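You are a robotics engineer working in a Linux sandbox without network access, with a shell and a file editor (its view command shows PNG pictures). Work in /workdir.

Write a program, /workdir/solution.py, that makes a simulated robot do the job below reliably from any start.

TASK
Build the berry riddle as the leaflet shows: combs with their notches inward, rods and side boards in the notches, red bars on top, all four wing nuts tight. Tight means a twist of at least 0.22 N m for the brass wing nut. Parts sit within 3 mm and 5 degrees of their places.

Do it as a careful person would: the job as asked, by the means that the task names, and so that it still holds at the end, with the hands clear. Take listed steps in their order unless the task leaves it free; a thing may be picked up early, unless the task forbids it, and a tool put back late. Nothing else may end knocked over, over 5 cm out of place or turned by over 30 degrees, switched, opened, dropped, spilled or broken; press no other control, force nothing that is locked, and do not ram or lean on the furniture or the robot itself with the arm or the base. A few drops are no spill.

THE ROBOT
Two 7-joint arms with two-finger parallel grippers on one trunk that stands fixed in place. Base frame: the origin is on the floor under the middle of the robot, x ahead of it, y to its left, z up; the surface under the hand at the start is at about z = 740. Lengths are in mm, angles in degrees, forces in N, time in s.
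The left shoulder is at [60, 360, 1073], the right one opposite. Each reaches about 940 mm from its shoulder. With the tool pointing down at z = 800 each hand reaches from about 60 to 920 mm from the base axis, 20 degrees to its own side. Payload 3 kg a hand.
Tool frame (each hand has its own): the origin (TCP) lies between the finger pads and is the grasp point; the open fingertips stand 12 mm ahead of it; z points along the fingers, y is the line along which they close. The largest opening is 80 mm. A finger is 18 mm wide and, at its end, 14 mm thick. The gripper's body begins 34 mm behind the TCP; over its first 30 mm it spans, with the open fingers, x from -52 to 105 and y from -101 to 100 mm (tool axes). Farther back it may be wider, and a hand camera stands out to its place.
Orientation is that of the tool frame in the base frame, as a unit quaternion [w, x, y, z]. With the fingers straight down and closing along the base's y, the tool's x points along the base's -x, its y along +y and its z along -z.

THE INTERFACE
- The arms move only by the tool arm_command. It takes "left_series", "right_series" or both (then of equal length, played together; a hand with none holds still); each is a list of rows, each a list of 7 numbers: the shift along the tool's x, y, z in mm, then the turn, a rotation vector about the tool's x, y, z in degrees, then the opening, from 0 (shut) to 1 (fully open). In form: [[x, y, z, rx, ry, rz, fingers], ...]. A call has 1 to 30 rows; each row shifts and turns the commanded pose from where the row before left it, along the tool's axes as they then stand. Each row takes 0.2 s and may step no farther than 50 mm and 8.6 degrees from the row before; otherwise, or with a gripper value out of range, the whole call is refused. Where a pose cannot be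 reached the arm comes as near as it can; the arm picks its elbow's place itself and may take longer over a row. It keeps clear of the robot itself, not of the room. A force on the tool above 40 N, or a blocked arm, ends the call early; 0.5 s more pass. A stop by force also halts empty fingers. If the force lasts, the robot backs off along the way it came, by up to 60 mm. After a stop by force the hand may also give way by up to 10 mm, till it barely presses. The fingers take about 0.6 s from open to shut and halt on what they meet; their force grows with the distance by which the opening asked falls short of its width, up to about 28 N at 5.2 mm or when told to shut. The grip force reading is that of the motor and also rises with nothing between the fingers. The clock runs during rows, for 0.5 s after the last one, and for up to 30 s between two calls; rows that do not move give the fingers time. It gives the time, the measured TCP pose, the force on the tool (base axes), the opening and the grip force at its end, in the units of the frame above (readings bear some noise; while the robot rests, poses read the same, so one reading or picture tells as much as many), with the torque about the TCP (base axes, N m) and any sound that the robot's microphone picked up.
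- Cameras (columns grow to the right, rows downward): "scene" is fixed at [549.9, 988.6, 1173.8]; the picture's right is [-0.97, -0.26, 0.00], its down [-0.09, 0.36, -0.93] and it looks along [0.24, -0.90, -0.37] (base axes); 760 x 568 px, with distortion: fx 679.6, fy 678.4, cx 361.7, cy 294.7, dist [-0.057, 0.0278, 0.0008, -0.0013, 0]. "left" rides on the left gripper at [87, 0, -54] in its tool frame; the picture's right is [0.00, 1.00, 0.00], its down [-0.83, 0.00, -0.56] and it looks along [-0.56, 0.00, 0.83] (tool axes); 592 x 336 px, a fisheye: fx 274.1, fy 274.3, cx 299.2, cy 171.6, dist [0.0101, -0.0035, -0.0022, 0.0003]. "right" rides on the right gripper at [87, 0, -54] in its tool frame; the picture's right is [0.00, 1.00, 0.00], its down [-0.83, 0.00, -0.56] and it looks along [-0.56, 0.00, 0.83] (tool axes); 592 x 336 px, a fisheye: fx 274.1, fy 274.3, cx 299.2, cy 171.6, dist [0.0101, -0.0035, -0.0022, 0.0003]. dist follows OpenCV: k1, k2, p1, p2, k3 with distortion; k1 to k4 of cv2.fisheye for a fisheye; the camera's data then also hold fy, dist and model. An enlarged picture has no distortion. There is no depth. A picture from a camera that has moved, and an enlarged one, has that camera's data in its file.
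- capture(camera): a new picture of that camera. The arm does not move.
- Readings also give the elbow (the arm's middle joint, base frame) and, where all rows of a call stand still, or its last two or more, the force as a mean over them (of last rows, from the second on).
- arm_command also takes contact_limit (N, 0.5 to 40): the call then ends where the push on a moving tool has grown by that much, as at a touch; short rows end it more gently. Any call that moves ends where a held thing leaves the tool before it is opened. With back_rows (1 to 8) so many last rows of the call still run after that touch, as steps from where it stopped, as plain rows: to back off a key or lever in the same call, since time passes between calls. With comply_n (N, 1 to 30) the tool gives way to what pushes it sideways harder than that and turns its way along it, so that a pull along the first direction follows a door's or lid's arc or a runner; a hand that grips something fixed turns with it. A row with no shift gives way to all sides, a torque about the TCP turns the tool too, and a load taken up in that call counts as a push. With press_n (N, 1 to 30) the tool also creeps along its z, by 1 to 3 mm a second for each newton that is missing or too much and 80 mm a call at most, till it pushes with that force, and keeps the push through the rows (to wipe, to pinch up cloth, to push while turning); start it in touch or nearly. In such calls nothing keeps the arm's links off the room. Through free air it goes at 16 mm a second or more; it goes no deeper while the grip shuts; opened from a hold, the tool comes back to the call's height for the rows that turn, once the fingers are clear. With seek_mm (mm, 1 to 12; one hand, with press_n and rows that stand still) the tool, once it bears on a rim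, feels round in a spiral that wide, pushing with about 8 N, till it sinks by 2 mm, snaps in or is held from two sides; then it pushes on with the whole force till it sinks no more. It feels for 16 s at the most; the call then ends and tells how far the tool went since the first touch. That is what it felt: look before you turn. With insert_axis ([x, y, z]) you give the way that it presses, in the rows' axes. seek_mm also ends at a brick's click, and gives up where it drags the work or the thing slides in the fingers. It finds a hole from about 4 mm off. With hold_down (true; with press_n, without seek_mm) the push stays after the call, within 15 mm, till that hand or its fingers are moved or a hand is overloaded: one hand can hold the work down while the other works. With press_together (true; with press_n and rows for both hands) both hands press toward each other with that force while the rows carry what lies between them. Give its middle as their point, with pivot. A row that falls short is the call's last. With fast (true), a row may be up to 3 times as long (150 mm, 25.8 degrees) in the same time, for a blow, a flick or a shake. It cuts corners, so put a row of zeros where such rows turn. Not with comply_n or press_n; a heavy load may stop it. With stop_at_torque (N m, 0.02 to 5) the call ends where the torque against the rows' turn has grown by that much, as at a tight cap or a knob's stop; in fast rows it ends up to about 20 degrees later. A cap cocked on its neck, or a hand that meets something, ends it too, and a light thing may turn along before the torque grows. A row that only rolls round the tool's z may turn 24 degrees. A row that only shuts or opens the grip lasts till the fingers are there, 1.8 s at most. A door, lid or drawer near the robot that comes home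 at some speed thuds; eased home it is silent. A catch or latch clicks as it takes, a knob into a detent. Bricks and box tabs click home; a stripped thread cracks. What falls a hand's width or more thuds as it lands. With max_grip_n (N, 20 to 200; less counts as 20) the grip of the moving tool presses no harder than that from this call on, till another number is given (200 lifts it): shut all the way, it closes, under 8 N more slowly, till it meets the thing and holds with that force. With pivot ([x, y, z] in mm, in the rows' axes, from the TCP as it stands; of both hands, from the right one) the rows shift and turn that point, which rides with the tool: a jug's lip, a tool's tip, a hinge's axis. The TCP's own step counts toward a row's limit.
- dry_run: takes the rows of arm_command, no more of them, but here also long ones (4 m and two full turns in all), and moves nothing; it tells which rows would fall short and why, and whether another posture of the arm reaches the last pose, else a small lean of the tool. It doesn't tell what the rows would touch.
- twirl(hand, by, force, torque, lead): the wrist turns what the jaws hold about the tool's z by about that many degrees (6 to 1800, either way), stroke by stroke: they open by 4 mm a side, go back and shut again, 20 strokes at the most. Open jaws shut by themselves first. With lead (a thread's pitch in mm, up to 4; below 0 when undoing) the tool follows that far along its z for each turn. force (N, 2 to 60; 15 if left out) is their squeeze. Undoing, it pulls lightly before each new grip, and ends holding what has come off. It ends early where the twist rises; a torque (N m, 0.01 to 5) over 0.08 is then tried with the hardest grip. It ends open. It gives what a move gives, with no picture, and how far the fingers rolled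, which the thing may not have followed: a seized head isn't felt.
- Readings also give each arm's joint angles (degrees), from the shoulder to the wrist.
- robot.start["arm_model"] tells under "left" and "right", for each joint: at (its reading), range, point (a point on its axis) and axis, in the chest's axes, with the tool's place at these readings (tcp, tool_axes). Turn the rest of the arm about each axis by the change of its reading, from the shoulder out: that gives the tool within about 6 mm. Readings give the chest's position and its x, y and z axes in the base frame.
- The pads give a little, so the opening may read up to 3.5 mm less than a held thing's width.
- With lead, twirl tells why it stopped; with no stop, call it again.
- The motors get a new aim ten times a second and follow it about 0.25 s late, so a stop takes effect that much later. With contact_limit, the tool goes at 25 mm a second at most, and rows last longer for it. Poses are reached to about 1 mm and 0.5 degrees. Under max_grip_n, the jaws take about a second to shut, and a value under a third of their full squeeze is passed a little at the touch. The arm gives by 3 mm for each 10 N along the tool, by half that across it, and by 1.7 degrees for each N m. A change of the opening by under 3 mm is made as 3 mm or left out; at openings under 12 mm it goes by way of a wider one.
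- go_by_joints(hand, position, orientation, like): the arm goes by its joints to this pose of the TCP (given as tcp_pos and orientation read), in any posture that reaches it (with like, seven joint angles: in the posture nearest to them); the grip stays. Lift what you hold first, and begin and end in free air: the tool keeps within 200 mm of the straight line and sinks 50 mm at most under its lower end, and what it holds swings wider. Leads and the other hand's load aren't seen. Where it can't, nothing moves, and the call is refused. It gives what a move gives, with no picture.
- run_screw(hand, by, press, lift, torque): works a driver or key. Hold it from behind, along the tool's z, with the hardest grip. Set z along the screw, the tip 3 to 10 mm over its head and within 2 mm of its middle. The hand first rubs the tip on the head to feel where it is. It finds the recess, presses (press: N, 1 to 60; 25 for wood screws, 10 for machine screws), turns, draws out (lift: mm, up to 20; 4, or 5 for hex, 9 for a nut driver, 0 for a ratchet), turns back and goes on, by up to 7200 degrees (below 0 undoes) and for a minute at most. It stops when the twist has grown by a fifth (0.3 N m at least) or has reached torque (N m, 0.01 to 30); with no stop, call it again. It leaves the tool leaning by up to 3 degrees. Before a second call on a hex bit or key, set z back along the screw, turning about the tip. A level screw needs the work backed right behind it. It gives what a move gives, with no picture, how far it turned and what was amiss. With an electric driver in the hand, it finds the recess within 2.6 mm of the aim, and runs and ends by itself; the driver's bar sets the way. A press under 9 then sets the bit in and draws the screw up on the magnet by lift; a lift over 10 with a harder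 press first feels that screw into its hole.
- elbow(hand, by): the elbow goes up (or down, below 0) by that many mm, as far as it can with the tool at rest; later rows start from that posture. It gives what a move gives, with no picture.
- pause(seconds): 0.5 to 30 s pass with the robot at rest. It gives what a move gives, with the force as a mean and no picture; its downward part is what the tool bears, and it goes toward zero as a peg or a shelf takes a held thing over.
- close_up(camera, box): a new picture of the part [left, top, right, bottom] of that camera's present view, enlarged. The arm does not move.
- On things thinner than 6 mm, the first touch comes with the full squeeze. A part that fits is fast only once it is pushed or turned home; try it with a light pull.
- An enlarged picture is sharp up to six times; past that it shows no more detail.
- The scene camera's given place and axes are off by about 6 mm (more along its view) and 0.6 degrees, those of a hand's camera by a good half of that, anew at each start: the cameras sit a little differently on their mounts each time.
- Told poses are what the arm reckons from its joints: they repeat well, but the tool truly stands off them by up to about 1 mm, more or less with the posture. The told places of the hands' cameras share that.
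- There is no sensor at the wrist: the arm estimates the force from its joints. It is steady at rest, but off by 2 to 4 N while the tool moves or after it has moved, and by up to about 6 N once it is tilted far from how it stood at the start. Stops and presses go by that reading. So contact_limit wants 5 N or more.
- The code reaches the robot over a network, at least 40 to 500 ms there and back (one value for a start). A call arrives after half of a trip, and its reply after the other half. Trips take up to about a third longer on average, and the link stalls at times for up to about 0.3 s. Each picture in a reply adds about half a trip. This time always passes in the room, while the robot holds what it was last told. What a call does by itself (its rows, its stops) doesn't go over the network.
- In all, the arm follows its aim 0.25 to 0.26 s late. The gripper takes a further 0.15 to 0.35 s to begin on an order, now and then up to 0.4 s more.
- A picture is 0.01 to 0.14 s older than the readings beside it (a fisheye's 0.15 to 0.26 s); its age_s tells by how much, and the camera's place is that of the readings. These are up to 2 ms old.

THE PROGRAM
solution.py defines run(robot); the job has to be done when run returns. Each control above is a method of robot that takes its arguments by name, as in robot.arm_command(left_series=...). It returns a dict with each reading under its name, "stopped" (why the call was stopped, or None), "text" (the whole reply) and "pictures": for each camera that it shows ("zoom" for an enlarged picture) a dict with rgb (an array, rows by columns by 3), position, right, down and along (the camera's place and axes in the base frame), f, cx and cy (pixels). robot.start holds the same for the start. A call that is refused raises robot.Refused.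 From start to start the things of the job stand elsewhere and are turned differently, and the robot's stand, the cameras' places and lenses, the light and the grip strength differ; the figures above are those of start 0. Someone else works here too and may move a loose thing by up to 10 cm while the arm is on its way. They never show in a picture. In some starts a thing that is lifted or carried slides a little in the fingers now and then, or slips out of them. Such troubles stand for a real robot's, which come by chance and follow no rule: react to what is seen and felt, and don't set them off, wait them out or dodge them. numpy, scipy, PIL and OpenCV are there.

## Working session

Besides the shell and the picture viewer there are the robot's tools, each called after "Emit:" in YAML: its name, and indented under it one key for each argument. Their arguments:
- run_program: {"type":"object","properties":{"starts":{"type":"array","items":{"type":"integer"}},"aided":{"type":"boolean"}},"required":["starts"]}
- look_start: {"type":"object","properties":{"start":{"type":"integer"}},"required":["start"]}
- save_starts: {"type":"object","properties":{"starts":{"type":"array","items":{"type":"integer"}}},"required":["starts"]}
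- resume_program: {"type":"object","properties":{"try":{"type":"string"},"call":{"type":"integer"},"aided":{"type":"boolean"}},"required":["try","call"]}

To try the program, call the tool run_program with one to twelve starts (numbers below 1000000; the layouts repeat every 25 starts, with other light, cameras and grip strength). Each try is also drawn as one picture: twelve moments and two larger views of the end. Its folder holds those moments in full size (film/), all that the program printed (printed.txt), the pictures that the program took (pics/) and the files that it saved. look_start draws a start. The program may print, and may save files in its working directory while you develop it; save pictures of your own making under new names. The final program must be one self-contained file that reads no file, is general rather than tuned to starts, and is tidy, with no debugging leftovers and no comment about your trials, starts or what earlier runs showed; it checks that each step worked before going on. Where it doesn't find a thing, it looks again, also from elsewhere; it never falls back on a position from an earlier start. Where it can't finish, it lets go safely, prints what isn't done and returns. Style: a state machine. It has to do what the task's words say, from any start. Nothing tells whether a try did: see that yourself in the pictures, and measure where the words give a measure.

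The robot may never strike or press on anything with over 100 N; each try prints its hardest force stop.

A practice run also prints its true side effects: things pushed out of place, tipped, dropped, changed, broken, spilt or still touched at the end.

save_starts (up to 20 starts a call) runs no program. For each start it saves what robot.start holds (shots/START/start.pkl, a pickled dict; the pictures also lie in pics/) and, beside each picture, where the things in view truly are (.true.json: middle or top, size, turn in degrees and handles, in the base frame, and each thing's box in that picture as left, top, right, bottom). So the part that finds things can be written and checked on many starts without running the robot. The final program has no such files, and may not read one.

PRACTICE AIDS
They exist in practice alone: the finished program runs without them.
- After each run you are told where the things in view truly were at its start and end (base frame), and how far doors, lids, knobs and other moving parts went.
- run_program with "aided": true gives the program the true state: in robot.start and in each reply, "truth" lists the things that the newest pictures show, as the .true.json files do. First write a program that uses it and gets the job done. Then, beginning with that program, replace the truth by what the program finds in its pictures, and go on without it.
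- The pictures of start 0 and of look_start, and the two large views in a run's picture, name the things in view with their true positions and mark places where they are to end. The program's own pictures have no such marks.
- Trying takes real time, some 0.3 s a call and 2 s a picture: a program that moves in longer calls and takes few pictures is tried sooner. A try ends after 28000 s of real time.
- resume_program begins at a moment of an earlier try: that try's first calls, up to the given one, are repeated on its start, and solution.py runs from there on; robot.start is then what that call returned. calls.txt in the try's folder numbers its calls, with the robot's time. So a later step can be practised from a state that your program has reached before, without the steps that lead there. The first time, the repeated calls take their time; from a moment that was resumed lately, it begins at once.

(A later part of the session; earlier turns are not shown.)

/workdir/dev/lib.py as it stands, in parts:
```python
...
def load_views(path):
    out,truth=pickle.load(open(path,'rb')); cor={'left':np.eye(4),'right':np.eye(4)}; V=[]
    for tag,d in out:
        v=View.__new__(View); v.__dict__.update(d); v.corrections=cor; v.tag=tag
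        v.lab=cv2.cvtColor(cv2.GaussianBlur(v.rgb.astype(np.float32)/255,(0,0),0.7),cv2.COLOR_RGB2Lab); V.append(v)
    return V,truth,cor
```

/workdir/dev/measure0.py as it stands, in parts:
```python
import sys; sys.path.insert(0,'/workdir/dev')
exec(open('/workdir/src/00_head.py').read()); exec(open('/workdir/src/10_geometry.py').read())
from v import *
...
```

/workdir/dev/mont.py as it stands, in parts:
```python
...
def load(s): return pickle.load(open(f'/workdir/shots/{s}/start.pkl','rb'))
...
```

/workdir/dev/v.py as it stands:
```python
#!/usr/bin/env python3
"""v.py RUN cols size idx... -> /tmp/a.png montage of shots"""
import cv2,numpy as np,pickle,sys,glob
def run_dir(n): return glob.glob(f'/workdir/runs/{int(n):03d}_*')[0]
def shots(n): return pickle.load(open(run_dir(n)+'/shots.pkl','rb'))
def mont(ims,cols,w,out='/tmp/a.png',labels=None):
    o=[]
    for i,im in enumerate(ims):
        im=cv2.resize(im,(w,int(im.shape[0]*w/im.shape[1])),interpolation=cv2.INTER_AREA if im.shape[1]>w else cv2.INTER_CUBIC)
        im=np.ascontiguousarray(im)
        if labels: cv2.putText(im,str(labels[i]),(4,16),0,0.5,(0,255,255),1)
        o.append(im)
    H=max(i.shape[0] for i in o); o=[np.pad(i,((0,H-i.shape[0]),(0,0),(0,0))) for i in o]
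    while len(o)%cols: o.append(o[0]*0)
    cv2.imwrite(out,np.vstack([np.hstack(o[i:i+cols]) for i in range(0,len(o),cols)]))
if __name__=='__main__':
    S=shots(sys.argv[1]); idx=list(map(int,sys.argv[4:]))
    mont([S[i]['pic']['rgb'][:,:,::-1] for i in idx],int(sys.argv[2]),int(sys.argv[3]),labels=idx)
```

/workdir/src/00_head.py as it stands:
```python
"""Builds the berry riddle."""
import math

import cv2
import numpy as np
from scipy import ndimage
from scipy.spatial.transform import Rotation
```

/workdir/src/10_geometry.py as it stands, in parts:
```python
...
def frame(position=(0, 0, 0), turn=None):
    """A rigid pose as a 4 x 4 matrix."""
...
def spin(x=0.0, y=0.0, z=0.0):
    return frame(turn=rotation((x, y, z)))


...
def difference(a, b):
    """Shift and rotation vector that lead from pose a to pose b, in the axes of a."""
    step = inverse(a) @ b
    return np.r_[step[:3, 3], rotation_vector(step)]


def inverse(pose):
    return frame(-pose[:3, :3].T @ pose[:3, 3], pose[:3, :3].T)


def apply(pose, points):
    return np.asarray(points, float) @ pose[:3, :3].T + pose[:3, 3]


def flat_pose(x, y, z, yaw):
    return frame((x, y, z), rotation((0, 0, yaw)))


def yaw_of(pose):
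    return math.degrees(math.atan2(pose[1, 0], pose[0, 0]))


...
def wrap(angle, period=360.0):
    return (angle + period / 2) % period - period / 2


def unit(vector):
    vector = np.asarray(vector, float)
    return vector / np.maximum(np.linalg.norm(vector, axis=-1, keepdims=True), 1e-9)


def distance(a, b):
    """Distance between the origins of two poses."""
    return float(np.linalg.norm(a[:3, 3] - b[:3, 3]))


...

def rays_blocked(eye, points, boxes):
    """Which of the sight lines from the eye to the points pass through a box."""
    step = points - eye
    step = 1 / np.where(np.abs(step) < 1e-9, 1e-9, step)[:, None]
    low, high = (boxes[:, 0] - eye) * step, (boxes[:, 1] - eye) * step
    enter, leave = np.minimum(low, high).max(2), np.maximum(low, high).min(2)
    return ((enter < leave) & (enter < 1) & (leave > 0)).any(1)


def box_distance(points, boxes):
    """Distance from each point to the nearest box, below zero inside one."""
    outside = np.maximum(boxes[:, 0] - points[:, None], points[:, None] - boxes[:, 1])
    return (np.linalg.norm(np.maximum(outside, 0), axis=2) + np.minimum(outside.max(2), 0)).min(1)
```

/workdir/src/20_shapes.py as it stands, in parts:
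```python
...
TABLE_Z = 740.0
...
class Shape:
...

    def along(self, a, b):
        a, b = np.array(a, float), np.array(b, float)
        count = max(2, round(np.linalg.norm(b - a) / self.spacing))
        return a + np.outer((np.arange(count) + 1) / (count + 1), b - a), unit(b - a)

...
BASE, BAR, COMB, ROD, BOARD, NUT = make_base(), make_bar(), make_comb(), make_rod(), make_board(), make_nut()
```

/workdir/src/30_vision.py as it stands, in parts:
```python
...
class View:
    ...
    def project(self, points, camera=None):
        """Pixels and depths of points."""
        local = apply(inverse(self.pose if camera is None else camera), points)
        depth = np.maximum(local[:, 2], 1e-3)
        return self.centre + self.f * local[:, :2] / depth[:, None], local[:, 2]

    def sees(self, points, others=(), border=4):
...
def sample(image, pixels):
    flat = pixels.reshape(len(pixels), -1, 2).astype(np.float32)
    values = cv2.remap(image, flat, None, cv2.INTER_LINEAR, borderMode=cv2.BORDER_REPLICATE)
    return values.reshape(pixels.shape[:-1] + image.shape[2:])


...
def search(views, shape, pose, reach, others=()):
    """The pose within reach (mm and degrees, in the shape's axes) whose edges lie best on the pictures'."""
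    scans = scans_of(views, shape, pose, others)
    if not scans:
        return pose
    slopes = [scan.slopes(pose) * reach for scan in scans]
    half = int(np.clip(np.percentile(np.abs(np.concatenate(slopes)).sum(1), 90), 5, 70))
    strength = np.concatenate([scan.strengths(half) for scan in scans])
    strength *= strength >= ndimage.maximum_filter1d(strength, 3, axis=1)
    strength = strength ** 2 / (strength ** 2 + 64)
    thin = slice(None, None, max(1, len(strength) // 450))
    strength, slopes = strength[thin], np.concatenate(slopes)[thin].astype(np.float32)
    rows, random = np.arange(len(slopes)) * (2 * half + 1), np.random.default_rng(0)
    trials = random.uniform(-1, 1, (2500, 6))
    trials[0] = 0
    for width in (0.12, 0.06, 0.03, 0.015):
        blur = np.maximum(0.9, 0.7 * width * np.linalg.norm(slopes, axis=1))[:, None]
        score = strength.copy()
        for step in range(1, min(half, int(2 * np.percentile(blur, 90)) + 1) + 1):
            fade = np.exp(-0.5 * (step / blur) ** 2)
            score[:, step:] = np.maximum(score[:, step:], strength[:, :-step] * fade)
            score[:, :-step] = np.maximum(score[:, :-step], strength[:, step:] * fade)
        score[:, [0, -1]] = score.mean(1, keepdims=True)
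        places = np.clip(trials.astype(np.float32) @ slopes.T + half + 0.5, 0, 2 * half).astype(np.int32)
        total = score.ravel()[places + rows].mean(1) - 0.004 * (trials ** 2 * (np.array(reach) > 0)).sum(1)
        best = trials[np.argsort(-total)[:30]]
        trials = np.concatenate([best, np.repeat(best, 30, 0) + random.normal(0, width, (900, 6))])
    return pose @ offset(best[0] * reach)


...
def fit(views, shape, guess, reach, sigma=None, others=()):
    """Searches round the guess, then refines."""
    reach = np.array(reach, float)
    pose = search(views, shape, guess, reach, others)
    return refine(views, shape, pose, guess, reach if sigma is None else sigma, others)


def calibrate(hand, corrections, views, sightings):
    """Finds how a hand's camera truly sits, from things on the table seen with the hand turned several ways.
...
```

View /tmp/a.png

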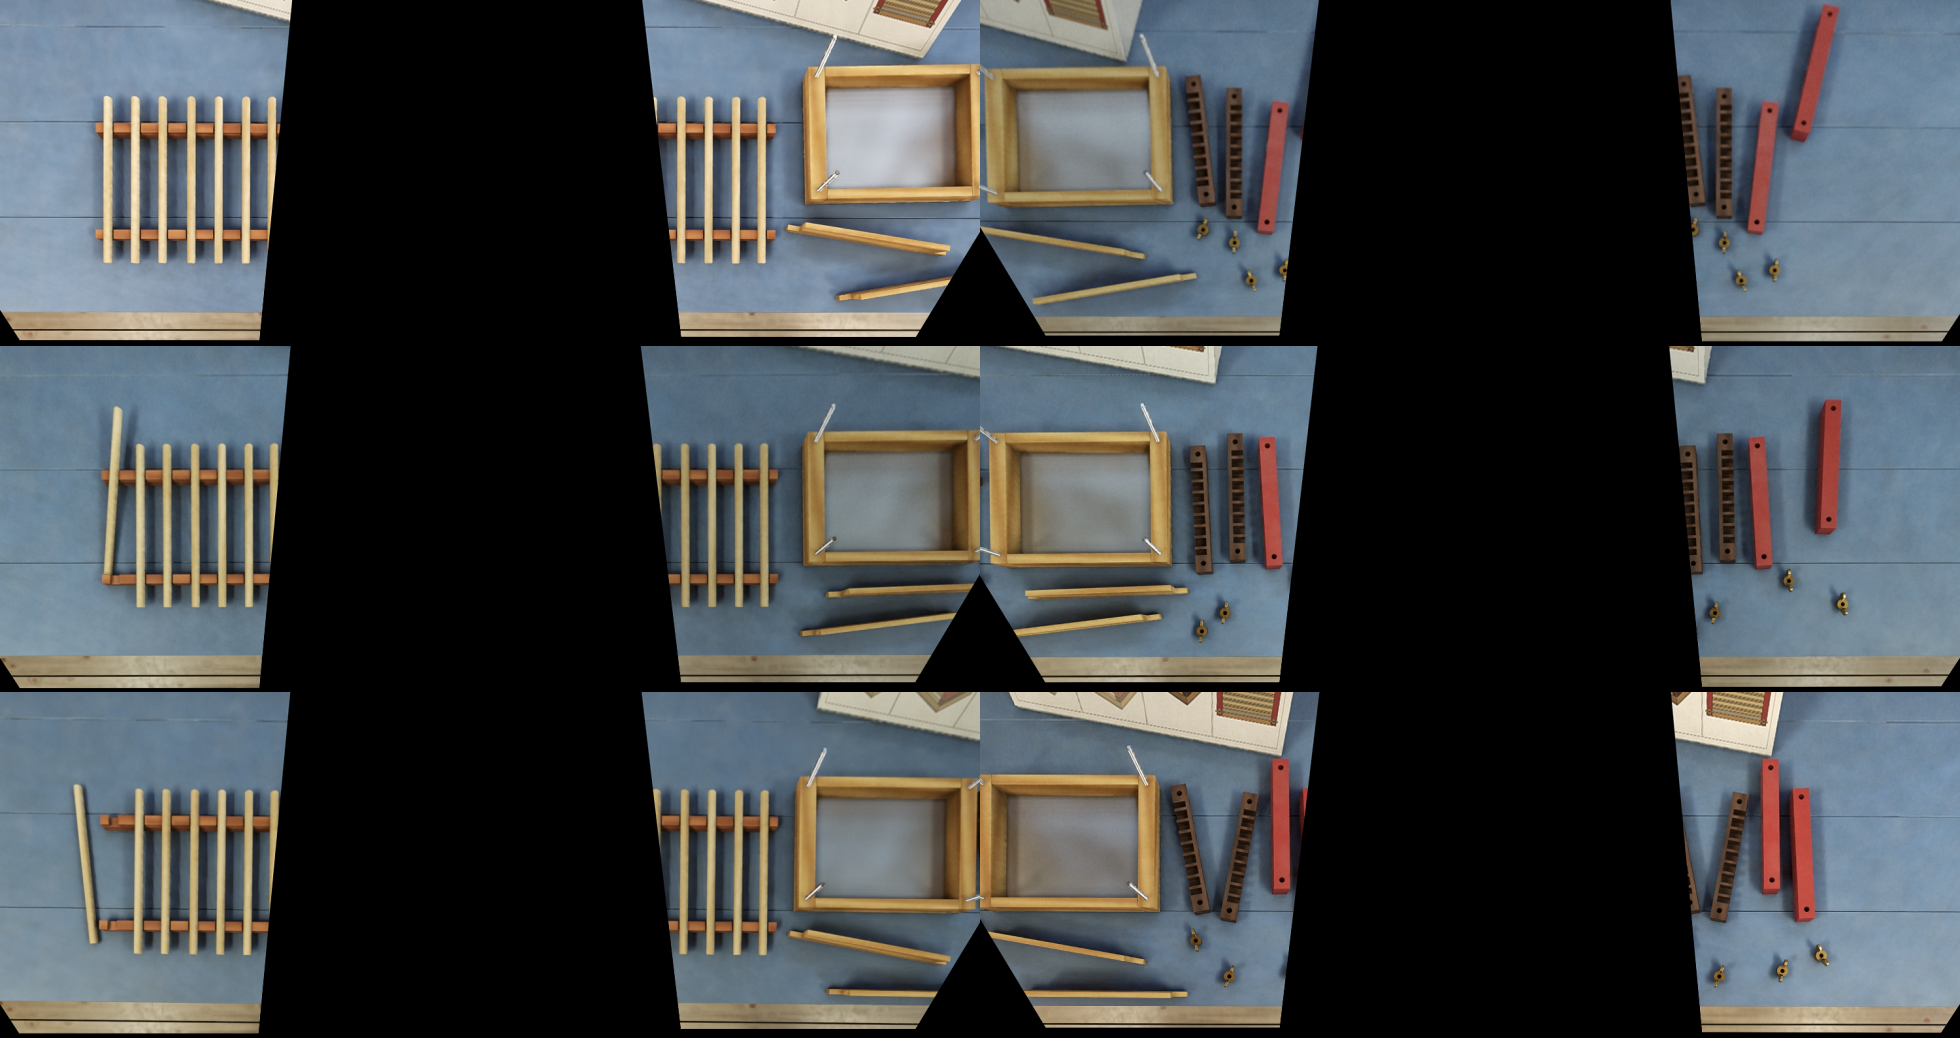

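```bash
cd /workdir; cat >> dev/lib.py <<'E'
NAMES={'riddle base':BASE,'birch rod':ROD,'notched comb':COMB,'side board':BOARD,'clamp bar':BAR,'brass wing nut':NUT}
def true_parts(truth):
    out=[]
    for t in truth:
        if t['name'] not in NAMES: continue
        s=NAMES[t['name']]; x,y,z=t['centre']
        out.append((s,flat_pose(x,y,z if s is ROD else z-t['size'][2]/2,t['yaw']+(90 if s in(COMB,BAR) else 0))))
    return out
E
cat > /tmp/t.py <<'E'
from lib import *
import collections
D=collections.defaultdict(list)
for s in (0,4,12,13,16):
    V,truth,cor=load_views(f'runs/012_start{s}/views.pkl')
    P=true_parts(truth)
    for i in (0,3,8,11):
        v=V[i]
        def add(n,pts):
            pts=np.array(pts,float); k=v.sees(pts)
            if k.sum()<5: return
            px=v.project(pts[k])[0]; c=np.median(sample(v.lab,px),0); r=np.median(sample(v.rgb,px),0)+1
            D[n].append([*c,np.hypot(c[1],c[2]),np.degrees(np.arctan2(c[2],c[1])),np.log(r[0]/r[1]),np.log(r[1]/r[2])])
        add('table',[(580,y,740) for y in range(-500,500,20)])
        add('rail',[(x,y,754) for x in (698,702,838,842) for y in (203,243,284,325,367)])
        for sh,T in P:
            if sh.name=='base':
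                T=fit([v],sh,T,[8,8,5,0,0,2]).pose
                add('base',apply(T,[(x,y,30) for x in (-118,118) for y in range(-60,60,10)])); add('plate',apply(T,[(x,y,4) for x in (-30,0,30) for y in (-30,0,30)]))
                continue
            if not v.sees(T[None,:3,3]).all(): continue
            T=fit([v],sh,T,[6,6,0,0,0,2]).pose
            if sh.name=='nut': add('nut',apply(T,[(6*np.cos(a),6*np.sin(a),10) for a in range(12)]))
            else: add(sh.name,apply(T,[(x,-9 if sh.name=='comb' else 0,{'rod':0,'board':38,'comb':20,'bar':26}[sh.name]) for x in range(-70,70,10)]))
for n,d in D.items(): print(n.ljust(6),len(d),*[np.percentile(d,p,axis=0) for p in (2,50,98)])
E
./py /tmp/t.py
```

```text
table  20 [  45.35   -3.89  -13.65    6.98 -118.25   -0.2    -0.16] [  54.7    -2.76  -10.59   11.31 -104.36   -0.15   -0.12] [68.59  0.94 13.43 21.18 15.3   0.06  0.11]
rail   15 [16.07  1.91  9.6  13.45 44.89  0.21 -0.05] [21.65  9.54 14.43 16.78 53.12  0.47  0.25] [37.56 16.25 23.88 28.09 85.14  0.56  0.63]
base   20 [57.41  1.3  31.29 31.32 77.22  0.15  0.45] [66.45  5.34 39.42 39.94 82.12  0.2   0.52] [78.76  9.61 43.96 44.9  87.63  0.27  0.58]
plate  20 [  46.68   -3.45   -8.43    1.47 -142.92   -0.08   -0.07] [  61.04   -1.46   -3.32    4.36 -103.27   -0.05   -0.02] [ 83.35   1.86   6.81   8.71 128.21   0.07   0.08]
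rod    85 [  35.41   -2.31   -9.18   10.4  -100.98   -0.2    -0.14] [74.84  0.6  27.35 27.38 88.27  0.1   0.3 ] [92.51  3.49 32.36 32.53 97.28  0.17  0.4 ]
comb   40 [ 8.46  4.3   5.27  7.16 47.64  0.19  0.11] [31.98  7.05 11.17 13.19 58.4   0.26  0.21] [44.52 10.64 17.14 20.35 63.49  0.49  0.43]
board  40 [44.35 -0.56 22.61 22.69 71.82  0.11  0.33] [68.02  4.9  38.71 39.12 82.25  0.19  0.51] [83.96 11.48 44.96 46.24 91.12  0.29  0.62]
bar    24 [35.94 34.05 20.18 39.58 30.39  0.68  0.05] [45.28 39.62 25.19 46.9  31.99  0.81  0.11] [58.72 46.84 30.35 55.43 34.24  0.98  0.19]
nut    32 [31.3  -3.14 16.68 16.85 74.25  0.01  0.26] [56.07  3.16 35.39 35.59 85.17  0.2   0.62] [88.79  8.64 49.71 49.72 94.83  0.33  0.77]
```

```bash
cd /workdir; cat > /tmp/t.py <<'E'
from lib import *
R=[]
for s in range(30):
    st=pickle.load(open(f'shots/{s}/start.pkl','rb'))
    for h in('left','right'):
        p=st['pictures'][h]; lab=cv2.cvtColor(cv2.GaussianBlur(p['rgb'].astype(np.float32)/255,(0,0),.7),cv2.COLOR_RGB2Lab)
        cam=frame(p['position'],np.c_[p['right'],p['down'],p['along']])
        P=np.array([(x,y,740) for x in (575,600,630) for y in list(range(230,520,10))+list(range(-560,-420,10))],float)
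        l=apply(inverse(cam),P); an=np.arctan2(np.hypot(l[:,0],l[:,1]),l[:,2]); px=[p['cx'],p['cy']]+p['f']*an[:,None]*unit(l[:,:2])
        k=(px>3).all(1)&(px<[588,332]).all(1)
        if k.sum()<10: continue
        c=sample(lab,px[k]); body=np.median(lab[-6:,250:340].reshape(-1,3),0)
        R.append([s,*np.median(c,0),*np.percentile(c[:,2],[10,90]),*body])
R=np.array(R); print(len(R)); print(R[np.argsort(R[:,3])][[0,1,2,-4,-3,-2,-1]]); print(R.min(0),R.max(0))
E
./py /tmp/t.py
```

```text
60
[[ 14.    50.17  -0.86 -17.98 -19.67 -13.78  30.24   0.91 -13.11]
 [ 19.    57.13  -1.87 -17.13 -18.23 -13.75  24.61  20.42  13.84]
 [ 24.    51.96  -2.19 -16.21 -17.66 -12.76  35.29  -0.28 -12.97]
 [  3.    64.14  -5.34  -5.67  -7.74  -3.91  87.76  -2.05  11.61]
 [  7.    59.3   -2.71  -4.75  -8.75  -3.02  40.12  18.1   16.14]
 [  7.    60.24  -2.53  -3.42  -9.61  -2.44  54.14   2.09  11.7 ]
 [ 25.    43.92  -1.81  -2.46  -7.1   -1.07  14.43  15.2   12.08]]
[  0.    21.17  -5.34 -17.98 -19.67 -13.78  14.43  -2.25 -13.11] [29.   69.42 -0.22 -2.46 -7.1  -1.07 96.86 30.26 24.7 ]
```

```bash
cd /workdir; cat > src/40_survey.py <<'E'
# ---------------------------------------------------------------- finding the parts on the table

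CELL = 2.0
GRID = np.stack(np.meshgrid(np.arange(440, 1100, CELL), np.arange(-760, 760, CELL), [TABLE_Z], indexing="ij"), -1)[:, :, 0]
TABLE_TINT = np.array([-2.8, -11.0])

# Colour, height of the top, the rectangles (weight, length, width) that add up to that top and to its surround.
LOOKS = {
    BASE: ("wood", 30, [(1, 258, 190), (-1, 216, 168)], [(1, 300, 232), (-1, 272, 204), (1, 190, 130)]),
    BAR: ("red", 26, [(1, 190, 22)], [(1, 222, 46), (-1, 198, 30)]),
    COMB: ("brown", 20, [(1, 190, 22)], [(1, 222, 46), (-1, 198, 30)]),
    BOARD: ("wood", 26, [(1, 214, 6)], [(1, 286, 50), (-1, 254, 26)]),
    ROD: ("wood", 14, [(1, 238, 6)], [(1, 282, 38), (-1, 254, 18)]),
    NUT: ("wood", 12, [(1, 30, 6), (1, 14, 14)], [(1, 54, 46), (-1, 42, 26)]),
}
SEARCH_REACH = {BASE: [12, 12, 0, 0, 0, 3], BAR: [14, 10, 0, 0, 0, 3], COMB: [14, 10, 0, 0, 0, 3],
                BOARD: [20, 14, 0, 0, 0, 3], ROD: [12, 7, 7, 0, 2, 2], NUT: [6, 6, 0, 0, 0, 25]}


class Part:
    def __init__(self, shape, pose):
        self.shape, self.pose = shape, pose
        self.seat = None   # its pose in the base's frame, once it is built in

    @property
    def solid(self):
        return self.shape.boxes, self.pose


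def colour_masks(view):
    """The pixels of each of the colours on the table, balanced by the table's own blue."""
    light, tint = view.lab[..., 0], view.lab[..., 1:]
    blue = (tint[..., 0] < 3) & (tint[..., 1] < 1) & (light > 15)
    if blue.mean() > 0.1:
        cast = np.median(tint[blue], axis=0) - TABLE_TINT
        tint = tint - cast * np.minimum(light / np.median(light[blue]), 1)[..., None] * 0.8
    a, b = tint[..., 0], tint[..., 1]
    hue, chroma = np.degrees(np.arctan2(b, a)), np.hypot(a, b)
    return {"table": (b < -1.5) & (a < 5),
            "wood": (hue > 66) & (hue < 112) & (chroma > 15),
            "brown": (hue > 20) & (hue < 75) & (a > 1.5) & (chroma < 28) & (light < 58),
            "red": (np.abs(hue) < 43) & (a > 20),
            "white": (chroma < 20) & (b > 0) & (light > 55)}


def from_above(view, image, height=0.0):
    """An image of the view, laid on the grid at a height over the table."""
    pixels, depth = view.project(GRID.reshape(-1, 3) + height * Z)
    pixels[depth < 20] = -9
    return cv2.remap(image.astype(np.float32), pixels.reshape(*GRID.shape[:2], 2).astype(np.float32), None, cv2.INTER_LINEAR)


def cover(view, solids, margin):
    """The pixels that these solids cover."""
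    mask = np.zeros(view.rgb.shape[:2], np.uint8)
    for boxes, pose in solids:
        for block in boxes:
            pixels, depth = view.project(apply(pose, corners(block + [[-margin], [margin]])))
            if depth.min() > 5:
                cv2.fillConvexPoly(mask, cv2.convexHull(np.clip(pixels, -9999, 9999).round().astype(np.int32)), 1)
    return mask > 0


def hull_of_largest(mask):
    hull = np.zeros(mask.shape, np.uint8)
    labels, count = ndimage.label(mask)
    if count:
        largest = labels == 1 + np.argmax(np.bincount(labels.ravel())[1:])
        cv2.fillConvexPoly(hull, cv2.convexHull(cv2.findNonZero(largest.astype(np.uint8))), 1)
    return hull > 0


class Survey:
    """What a set of views from above tells of the table."""

    def __init__(self, views):
        self.views = views
        self.colours = [colour_masks(view) for view in views]
        self.bare = np.any([from_above(v, c["table"]) > 0.5 for v, c in zip(views, self.colours)], axis=0)
        white = np.any([from_above(v, c["white"] & ~cover(v, v.screens, 4)) > 0.5
                        for v, c in zip(views, self.colours)], axis=0)
        self.table = hull_of_largest(ndimage.binary_closing(ndimage.binary_opening(self.bare, iterations=2), iterations=3))
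        behind = GRID[..., 0] > GRID[self.table, 0].min() + 100
        self.leaflet = hull_of_largest(ndimage.binary_opening(white & ~self.bare & behind, iterations=2))

    def candidates(self, index, shape, known):
        """Places where one view shows a patch of the shape's size and colour, as (score, pose)."""
        view = self.views[index]
        colour, height, inside, around = LOOKS[shape]
        valid = from_above(view, ~cover(view, view.screens + [part.solid for part in known], 1.0), height)
        valid *= from_above(view, np.ones(view.rgb.shape[:2]), height) > 0.99
        shown = from_above(view, self.colours[index][colour], height) * valid * (self.table & ~self.leaflet)
        if shown.sum() * CELL ** 2 < 0.3 * sum(weight * length * width for weight, length, width in inside):
            return []
        centre, radius = cv2.minEnclosingCircle(cv2.findNonZero((shown > 0.5).astype(np.uint8)))
        half, both, found = int(radius) + 25, np.dstack([shown, valid]), []
        for yaw in np.arange(0, 180, 2.0 if inside[0][1] > 100 else 15.0):
            c, s = math.cos(math.radians(yaw)), math.sin(math.radians(yaw))
            turn = np.array([[s, c], [c, -s]])
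            to_grid = np.c_[turn, centre - turn @ [half, half]]
            turned = cv2.warpAffine(both, to_grid, (2 * half, 2 * half), flags=cv2.INTER_LINEAR | cv2.WARP_INVERSE_MAP)
            top, rim = (sum(weight * cv2.boxFilter(turned, -1, (int(length / CELL), int(width / CELL)), normalize=False)
                            for weight, length, width in rectangles) for rectangles in (inside, around))
            area = sum(weight * length * width for weight, length, width in inside) / CELL ** 2
            score = top[..., 0] / (0.7 * np.maximum(top[..., 1], 0.5 * area) + 0.3 * area) - rim[..., 0] / (rim[..., 1] + 10)
            for row, column in np.argwhere((score > 0.4) & (score >= cv2.dilate(score, np.ones((9, 21))))):
                j, i = to_grid @ [column, row, 1]
                z = TABLE_Z + (12 if shape is ROD else 0)
                found.append((score[row, column], flat_pose(*(GRID[0, 0, :2] + CELL * np.array([i, j])), z, yaw)))
        return found

    def colour_share(self, shape, pose, others):
        """How much of what the views would show of a part has its colour."""
        hits = total = 0
        for view, colours in zip(self.views, self.colours):
            mask = cover(view, [(shape.cores, pose)], -0.5) & ~cover(view, others + view.screens, 0.0)
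            hits, total = hits + colours[LOOKS[shape][0]][mask].sum(), total + mask.sum()
        return hits / max(total, 1)

    def match(self, shape, guess, known):
        """The shape fitted near a guess, and a score for it."""
        others = [part.solid for part in known]
        ways = (0, 180) if shape is COMB else (0,)
        best = max((fit(self.views, shape, guess @ spin(z=way), SEARCH_REACH[shape], others=others) for way in ways),
                   key=lambda found: found.support)
        return best.support * min(1.0, self.colour_share(shape, best.pose, others) / 0.6), best.pose

    def find(self, wanted, known):
        """Finds so many more parts of each shape, besides the known ones."""
        found = []
        for group in ((BASE,), (BAR,), (COMB,), (BOARD, ROD), (NUT,)):
            shapes = [shape for shape in group if wanted.get(shape)]
            matches = []
            for shape in shapes:
                tried = []
                places = [place for index in range(len(self.views)) for place in self.candidates(index, shape, known + found)]
                for _, guess in sorted(places, key=lambda place: -place[0]):
                    if len(tried) < 4 + sum(2 * wanted[s] for s in shapes) and not any(alike(guess, pose) for pose in tried):
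                        tried.append(guess)
                        matches.append((*self.match(shape, guess, known + found), shape))
            for score, pose, shape in sorted(matches, key=lambda match: -match[0]):
                part = Part(shape, pose)
                if (score > 0.5 and sum(other.shape is shape for other in found) < wanted[shape]
                        and not any(overlap(part, other) for other in known + found)):
                    part.score = score
                    found.append(part)
        return found


def alike(a, b):
    along, across = np.abs(difference(a, b)[:2])
    return along < 25 and across < 14 and (abs(wrap(yaw_of(a) - yaw_of(b), 180)) < 9 or along < 10)


def overlap(a, b):
    """Whether two parts would fill the same room."""
    if {a.shape, b.shape} <= {ROD, BOARD} and alike(a.pose, b.pose):
        return True
    return (box_distance(apply(inverse(b.pose) @ a.pose, a.shape.skin), b.shape.boxes) < -2.5).mean() > 0.04
E
python3 - <<'E'
import re
p='/workdir/src/10_geometry.py'; s=open(p).read()
s=s.replace('''def rays_blocked(''','''def corners(block):
    return np.array([(x, y, z) for x in block[:, 0] for y in block[:, 1] for z in block[:, 2]])


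def skin(boxes, spacing):
    """Points on the outer faces of a set of boxes."""
    points = []
    for low, high in boxes:
        lines = [np.linspace(a, b, 1 + math.ceil((b - a) / spacing)) for a, b in zip(low, high)]
        points.append(np.stack(np.meshgrid(*lines), -1).reshape(-1, 3))
    points = np.unique(np.concatenate(points).round(2), axis=0)
    return points[box_distance(points, boxes) > -0.1]


def rays_blocked(''')
open(p,'w').write(s)
p='/workdir/src/20_shapes.py'; s=open(p).read()
s=s.replace('''    def along(self, a, b):''','''    @functools.cached_property
    def skin(self):
        return skin(self.boxes, 6.0)

    def along(self, a, b):''')
open(p,'w').write(s)
p='/workdir/src/00_head.py'; s=open(p).read()
s=s.replace('import math','import functools\nimport math'); open(p,'w').write(s)
E
cat > /tmp/t.py <<'E'
from lib import *
import time
COUNT={BASE:1,BAR:2,COMB:2,BOARD:2,ROD:7,NUT:4}
ims=[]
for s in (0,4,12,13,16):
    V,truth,cor=load_views(f'runs/012_start{s}/views.pkl'); P=true_parts(truth); t=time.time()
    for h,o in (('left',0),('right',8)):
        S=Survey([V[o+3]]); b=S.find({BASE:1},[])[0]
        vs=V[o+3:o+8]; F=[fit([v],BASE,b.pose,[12,12,6,2,2,2]) for v in vs]
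        r=calibrate(h,cor,vs,[(i,0,BASE,f.pose) for i,f in enumerate(F)])
        print(s,h,round(b.score,2),[round(f.support,2) for f in F],np.array(r),difference(np.eye(4),cor[h]))
    t1=time.time()
    S=Survey([V[i] for i in (1,2,9,10)]); found=S.find(COUNT,[]); print('time',t1-t,time.time()-t1,len(found))
    for p in found:
        q=min([T for sh,T in P if sh is p.shape],key=lambda T:distance(T,p.pose))
        print('  %s %.2f d%.1f y%.0f'%(p.shape.name,p.score,distance(q,p.pose),wrap(yaw_of(q)-yaw_of(p.pose),360 if p.shape is COMB else 180)),end=';')
    print()
    im=np.dstack([S.bare*120+S.table*60,S.table*100,S.leaflet*255]).astype(np.uint8)
    for p in found:
        for q in apply(p.pose,p.shape.skin): im[int((q[0]-440)/2),int((q[1]+760)/2)]=255
    ims.append(im[::-1,::-1])
mont(ims,2,760)
E
./py /tmp/t.py
```

```text
Traceback (most recent call last):
  File "/tmp/t.py", line 8, in <module>
    S=Survey([V[o+3]]); b=S.find({BASE:1},[])[0]
                          ~~~~~~~~~~~~~~~~~~~^^^
IndexError: list index out of range
```

View /tmp/a.png

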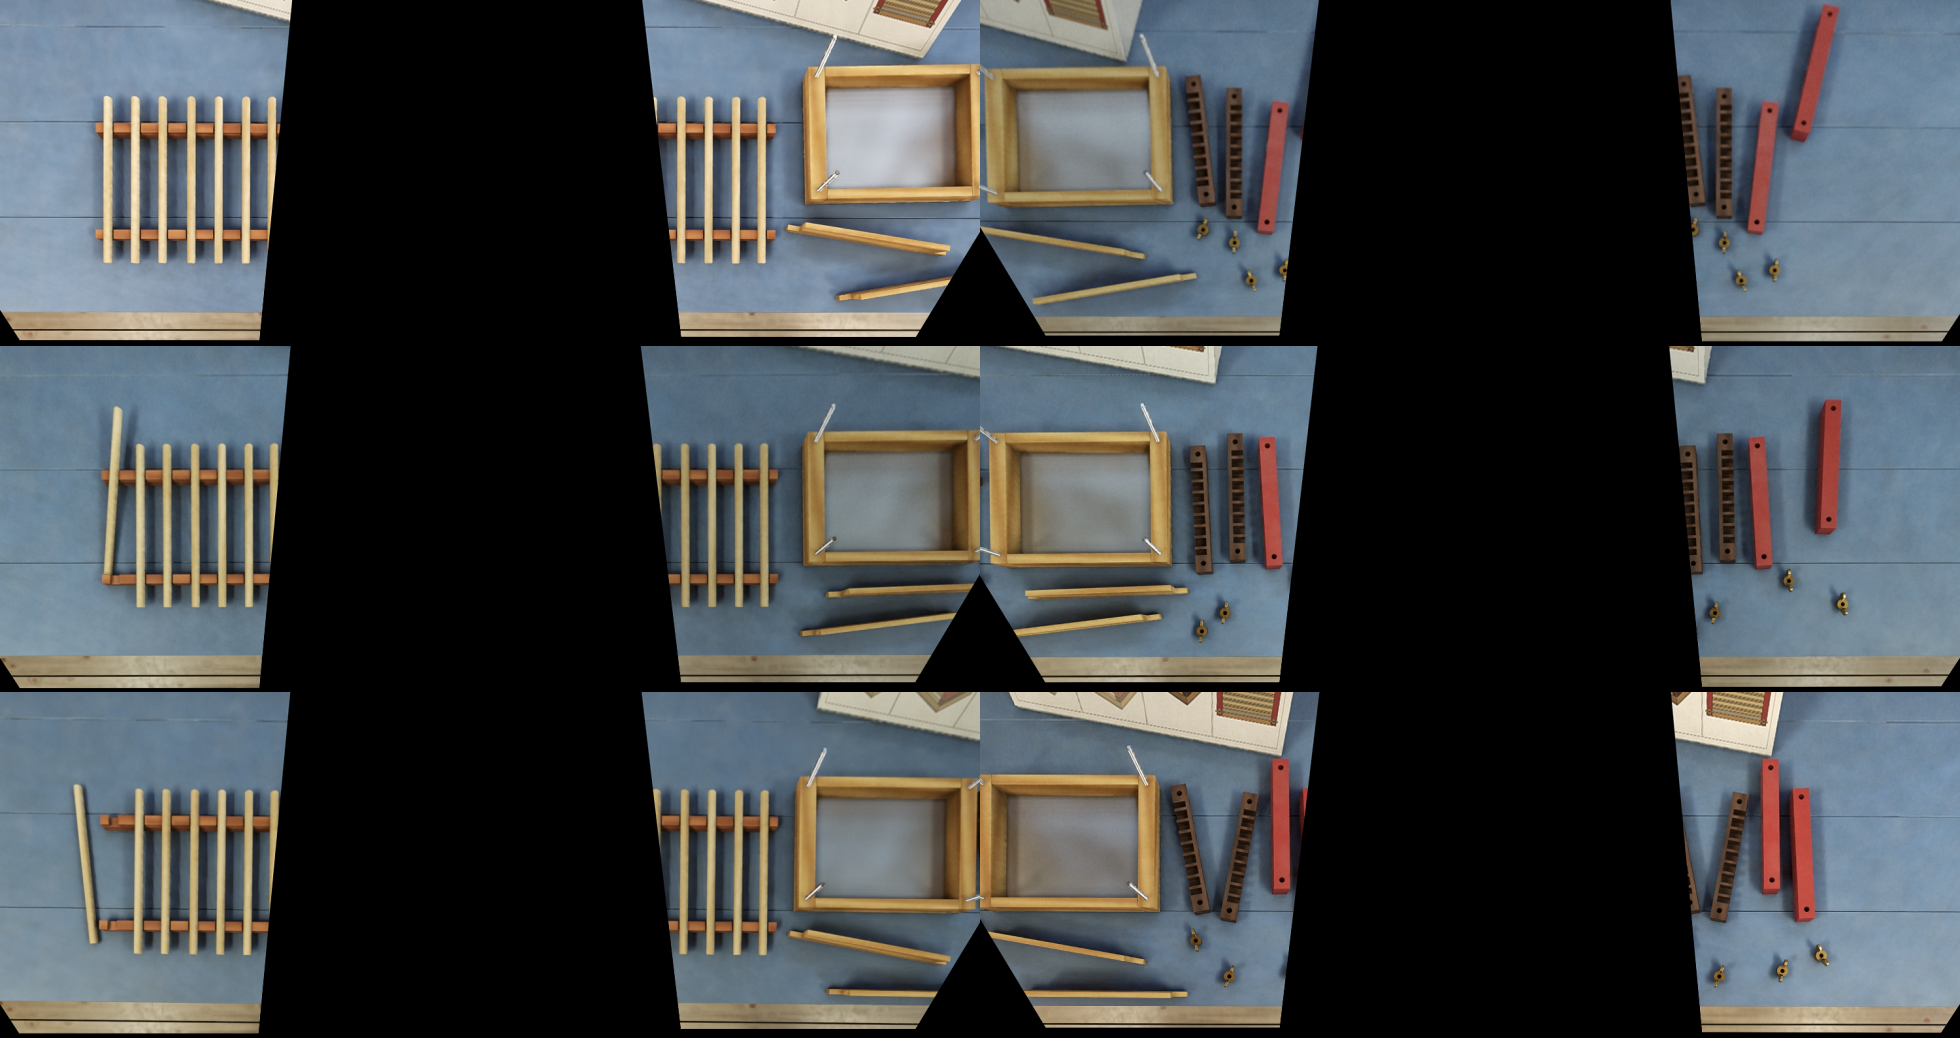

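```bash
cd /workdir; python3 - <<'E'
p='/workdir/src/40_survey.py'; s=open(p).read()
s=s.replace("mask = cover(view, [(shape.cores, pose)], -0.5) &","mask = cover(view, [(shape.cores[shape.cores[:, 1, 2] > 3], pose)], -0.5) &")
s=s.replace("BASE: [12, 12, 0, 0, 0, 3]","BASE: [12, 12, 4, 0.7, 0.7, 3]")
open(p,'w').write(s)
E
./py /tmp/t.py
```

```text
0 left 0.97 [0.96, 0.88, 0.96, 0.95, 0.97] [-0.72  0.61] [ 2.83  3.59  4.53 -0.03 -0.06  0.12]
0 right 0.95 [0.95, 0.87, 0.93, 0.87, 0.95] [-0.46  0.46] [ 1.06  3.49  1.99  0.19 -0.05 -0.45]
time 3.949326515197754 17.243834972381592 17
  base 0.73 d7.2 y0;  bar 0.95 d0.3 y0;  bar 0.95 d1.4 y0;  comb 0.89 d0.1 y-0;  comb 0.85 d0.7 y-0;  rod 1.00 d3.9 y0;  rod 1.00 d2.3 y0;  rod 1.00 d1.8 y0;  rod 0.99 d4.7 y0;  rod 0.99 d3.2 y0;  board 0.93 d2.0 y0;  rod 0.90 d14.1 y0;  rod 0.88 d12.9 y0;  board 0.77 d3.5 y0;  nut 1.00 d1.1 y0;  nut 0.95 d157.4 y-14;  nut 0.71 d1.6 y-0;
4 left 0.96 [0.96, 0.92, 0.96, 0.94, 0.85] [-0.52  0.42] [-1.32 -0.04  0.56  0.25 -0.11 -0.22]
4 right 0.93 [0.93, 0.85, 0.91, 0.93, 0.82] [-0.45  0.36] [ 0.8   5.35  3.43  0.13 -0.33 -0.35]
time 4.173419952392578 16.94229555130005 14
  base 0.92 d4.4 y-0;  bar 0.91 d1.0 y-0;  bar 0.91 d1.6 y0;  comb 0.83 d0.7 y0;  comb 0.75 d0.8 y-1;  rod 1.00 d2.9 y0;  rod 1.00 d3.3 y-0;  rod 0.99 d4.5 y-0;  rod 0.99 d3.0 y-0;  rod 0.98 d5.3 y-0;  rod 0.88 d4.8 y0;  rod 0.86 d7.4 y-0;  board 0.77 d1.2 y0;  board 0.62 d44.9 y0;
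12 left 0.95 [0.95, 0.93, 0.9, 0.94, 0.94] [0.2  0.28] [ 2.71 -2.31 -1.98  0.19 -0.25  0.42]
12 right 0.96 [0.96, 0.87, 0.9, 0.95, 0.93] [0.43 0.41] [ 0.7  -0.64 -1.12  0.19 -0.02 -0.13]
time 5.320472717285156 17.19406771659851 18
  base 0.81 d1.9 y-0;  bar 0.90 d1.6 y0;  bar 0.65 d1.3 y-0;  comb 0.86 d1.3 y-0;  comb 0.66 d2.0 y-0;  rod 0.99 d2.2 y-0;  rod 0.99 d4.9 y-2;  rod 0.98 d2.1 y-0;  rod 0.97 d2.3 y-0;  rod 0.96 d3.9 y0;  rod 0.92 d5.2 y0;  rod 0.92 d4.0 y0;  board 0.82 d2.3 y-0;  board 0.79 d16.0 y0;  nut 0.97 d0.8 y-0;  nut 0.91 d198.6 y-18;  nut 0.79 d124.7 y-18;  nut 0.77 d0.3 y-1;
13 left 0.98 [0.98, 0.87, 0.87, 0.83, 0.91] [-0.11  0.26] [-0.1   1.04  0.51  0.06  0.04  0.21]
13 right 0.97 [0.97, 0.82, 0.93, 0.85, 0.91] [0.09 0.24] [ 0.69  0.27 -0.17 -0.02 -0.32  0.44]
time 6.551369667053223 19.13410711288452 14
  base 0.69 d3.3 y1;  bar 0.86 d1.1 y0;  bar 0.72 d1.3 y-0;  comb 0.89 d0.6 y1;  comb 0.68 d0.5 y0;  rod 1.00 d2.2 y-0;  rod 0.99 d5.4 y-0;  rod 0.99 d1.7 y0;  rod 0.99 d4.8 y0;  rod 0.94 d10.6 y0;  rod 0.94 d5.2 y0;  rod 0.92 d2.4 y0;  board 0.66 d3.0 y0;  nut 0.93 d275.8 y9;
16 left 0.95 [0.95, 0.97, 0.91, 0.95, 0.93] [0.33 0.49] [-0.66  0.75 -0.93  0.4   0.33 -0.53]
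16 right 0.93 [0.94, 0.86, 0.91, 0.95, 0.93] [-0.71  0.53] [-2.45 -0.53  1.7  -0.2   0.06 -0.28]
time 4.667930364608765 19.45637321472168 16
  base 0.75 d3.9 y0;  bar 0.96 d1.2 y0;  bar 0.74 d1.5 y0;  comb 0.99 d1.0 y0;  comb 0.78 d1.3 y-0;  rod 0.99 d1.1 y-0;  rod 0.99 d3.3 y-0;  rod 0.99 d3.9 y-0;  rod 0.99 d1.2 y-0;  board 0.94 d1.0 y-0;  rod 0.92 d10.9 y-0;  rod 0.90 d3.4 y0;  board 0.88 d1.5 y0;  rod 0.85 d11.4 y-0;  nut 0.86 d160.8 y-46;  nut 0.76 d97.9 y-6;
```

```bash
cd /workdir; cat > /tmp/u.py <<'E'
from lib import *
ims=[]
for s in (0,4,12,13,16):
    V,truth,cor=load_views(f'runs/012_start{s}/views.pkl'); P=true_parts(truth)
    v=V[9]; c=colour_masks(v)
    for sh,T in P:
        if sh is NUT:
            x,y=v.project(T[None,:3,3]+[0,0,10])[0][0].astype(int)
            if x<30 or y<30: continue
            im=v.rgb[y-30:y+30,x-30:x+30,::-1]
            m=np.dstack([c['table']*200,c['wood']*255,c['brown']*255]).astype(np.uint8)[y-30:y+30,x-30:x+30]
            ims.append(np.vstack([im,m]))
mont(ims,10,150)
E
./py /tmp/u.py
```

```text
(no output)
```

View /tmp/a.png

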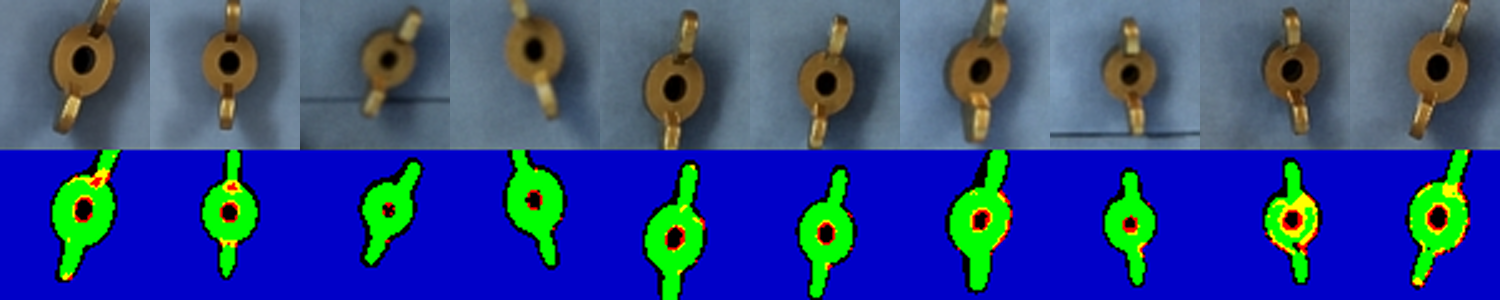

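```bash
cd /workdir; python3 - <<'E'
p='/workdir/src/30_vision.py'; s=open(p).read()
old=s[s.index("    thin = slice(None"):s.index("    trials = random.uniform")]
new='''    slopes, random = np.concatenate(slopes), np.random.default_rng(0)
    # The few points that tell of some direction (the ends of a rod, say) count for more.
    weights = (slopes @ np.linalg.inv(slopes.T @ slopes + 100 * np.eye(6)) * slopes).sum(1)
    weights = np.minimum(weights / max(weights.mean(), 1e-9), 12) + 0.5
    chance = np.minimum(300 * weights / weights.sum(), 1)
    thin = random.random(len(chance)) < chance
    strength, slopes, weights = strength[thin], slopes[thin].astype(np.float32), (weights / chance)[thin]
    rows, weights = np.arange(len(slopes), dtype=np.int32) * (2 * half + 1), np.float32(weights / weights.sum())
'''
s=s.replace(old,new).replace("total = score.ravel()[places + rows].mean(1) -","total = score.ravel()[places + rows] @ weights -")
open(p,'w').write(s)
E
cat > /tmp/u.py <<'E'
from lib import *
import time,cProfile,pstats
COUNT={BASE:1,BAR:2,COMB:2,BOARD:2,ROD:7}
V,truth,cor=load_views(f'runs/012_start4/views.pkl'); P=true_parts(truth)
for h,o in (('left',0),('right',8)):
    S=Survey([V[o+3]]); b=S.find({BASE:1},[])[0]
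    vs=V[o+3:o+8]; F=[fit([v],BASE,b.pose,[12,12,6,2,2,2]) for v in vs]
    r=calibrate(h,cor,vs,[(i,0,BASE,f.pose) for i,f in enumerate(F)])
S=Survey([V[i] for i in (1,2,9,10)])
pr=cProfile.Profile(); pr.enable(); found=S.find(COUNT,[]); pr.disable(); pstats.Stats(pr).sort_stats('tottime').print_stats(7)
for p in found:
    q=min([T for sh,T in P if sh is p.shape],key=lambda T:distance(T,p.pose)); print('%s %.2f d%.1f'%(p.shape.name,p.score,distance(q,p.pose)),end='; ')
print()
for i in range(4):
    c=sorted(S.candidates(i,NUT,found),key=lambda p:-p[0]); print(i,len(c),[(round(float(a),2),*T[:2,3].round().astype(int).tolist()) for a,T in c[:14]])
print([T[:2,3] for s,T in P if s is NUT])
E
./py /tmp/u.py | grep -v '^$' | cut -c1-420
```

```text
         1565331 function calls (1565210 primitive calls) in 18.229 seconds
   Ordered by: internal time
   List reduced from 263 to 7 due to restriction <7>
   ncalls  tottime  percall  cumtime  percall filename:lineno(function)
     5400    2.676    0.000    2.676    0.000 {boxFilter}
     1620    2.314    0.001    2.314    0.001 {warpAffine}
    80714    2.193    0.000    2.193    0.000 {method 'reduce' of 'numpy.ufunc' objects}
    51525    1.722    0.000    1.737    0.000 /workdir/src/10_geometry.py:47(apply)
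       73    1.180    0.016    2.758    0.038 /workdir/src/30_vision.py:102(search)
       20    0.952    0.048    9.749    0.487 /workdir/src/40_survey.py:86(candidates)
     1168    0.669    0.001    4.176    0.004 /workdir/src/30_vision.py:46(__init__)
base 0.92 d4.4; bar 0.91 d1.0; bar 0.91 d1.6; comb 0.83 d0.7; comb 0.75 d0.8; rod 1.00 d2.9; rod 1.00 d3.3; rod 0.99 d3.7; rod 0.99 d8.9; rod 0.99 d4.5; rod 0.98 d5.2; rod 0.81 d10.7; board 0.77 d1.2; board 0.64 d45.0; 
0 77 [(0.89, 617, -94), (0.89, 616, -91), (0.87, 599, 13), (0.86, 598, 15), (0.86, 609, -47), (0.85, 604, -21), (0.85, 610, -55), (0.84, 617, -89), (0.82, 599, 9), (0.81, 610, -54), (0.81, 616, -87), (0.79, 598, 17), (0.78, 604, -16), (0.77, 612, -63)]
1 62 [(0.86, 856, 647), (0.83, 854, 648), (0.83, 772, 648), (0.82, 722, 648), (0.82, 692, 646), (0.81, 856, 647), (0.81, 689, 647), (0.8, 677, 648), (0.8, 724, 646), (0.8, 771, 649), (0.79, 723, 648), (0.79, 770, 647), (0.79, 855, 647), (0.74, 855, 648)]
2 185 [(0.87, 883, 194), (0.84, 879, 195), (0.83, 596, 46), (0.83, 885, 194), (0.81, 597, 46), (0.8, 604, 1), (0.8, 618, -82), (0.8, 847, 196), (0.8, 628, -142), (0.8, 612, -47), (0.8, 622, -106), (0.79, 617, -72), (0.79, 607, -12), (0.79, 627, -140)]
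3 60 [(0.78, 643, -319), (0.76, 642, -320), (0.75, 626, -267), (0.74, 685, -241), (0.73, 627, -266), (0.72, 642, -318), (0.71, 686, -240), (0.7, 704, -194), (0.7, 642, -317), (0.68, 627, -267), (0.67, 641, -318), (0.67, 643, -319), (0.67, 643, -319), (0.67, 705, -195)]
[array([ 705., -193.]), array([ 627., -267.])]
```

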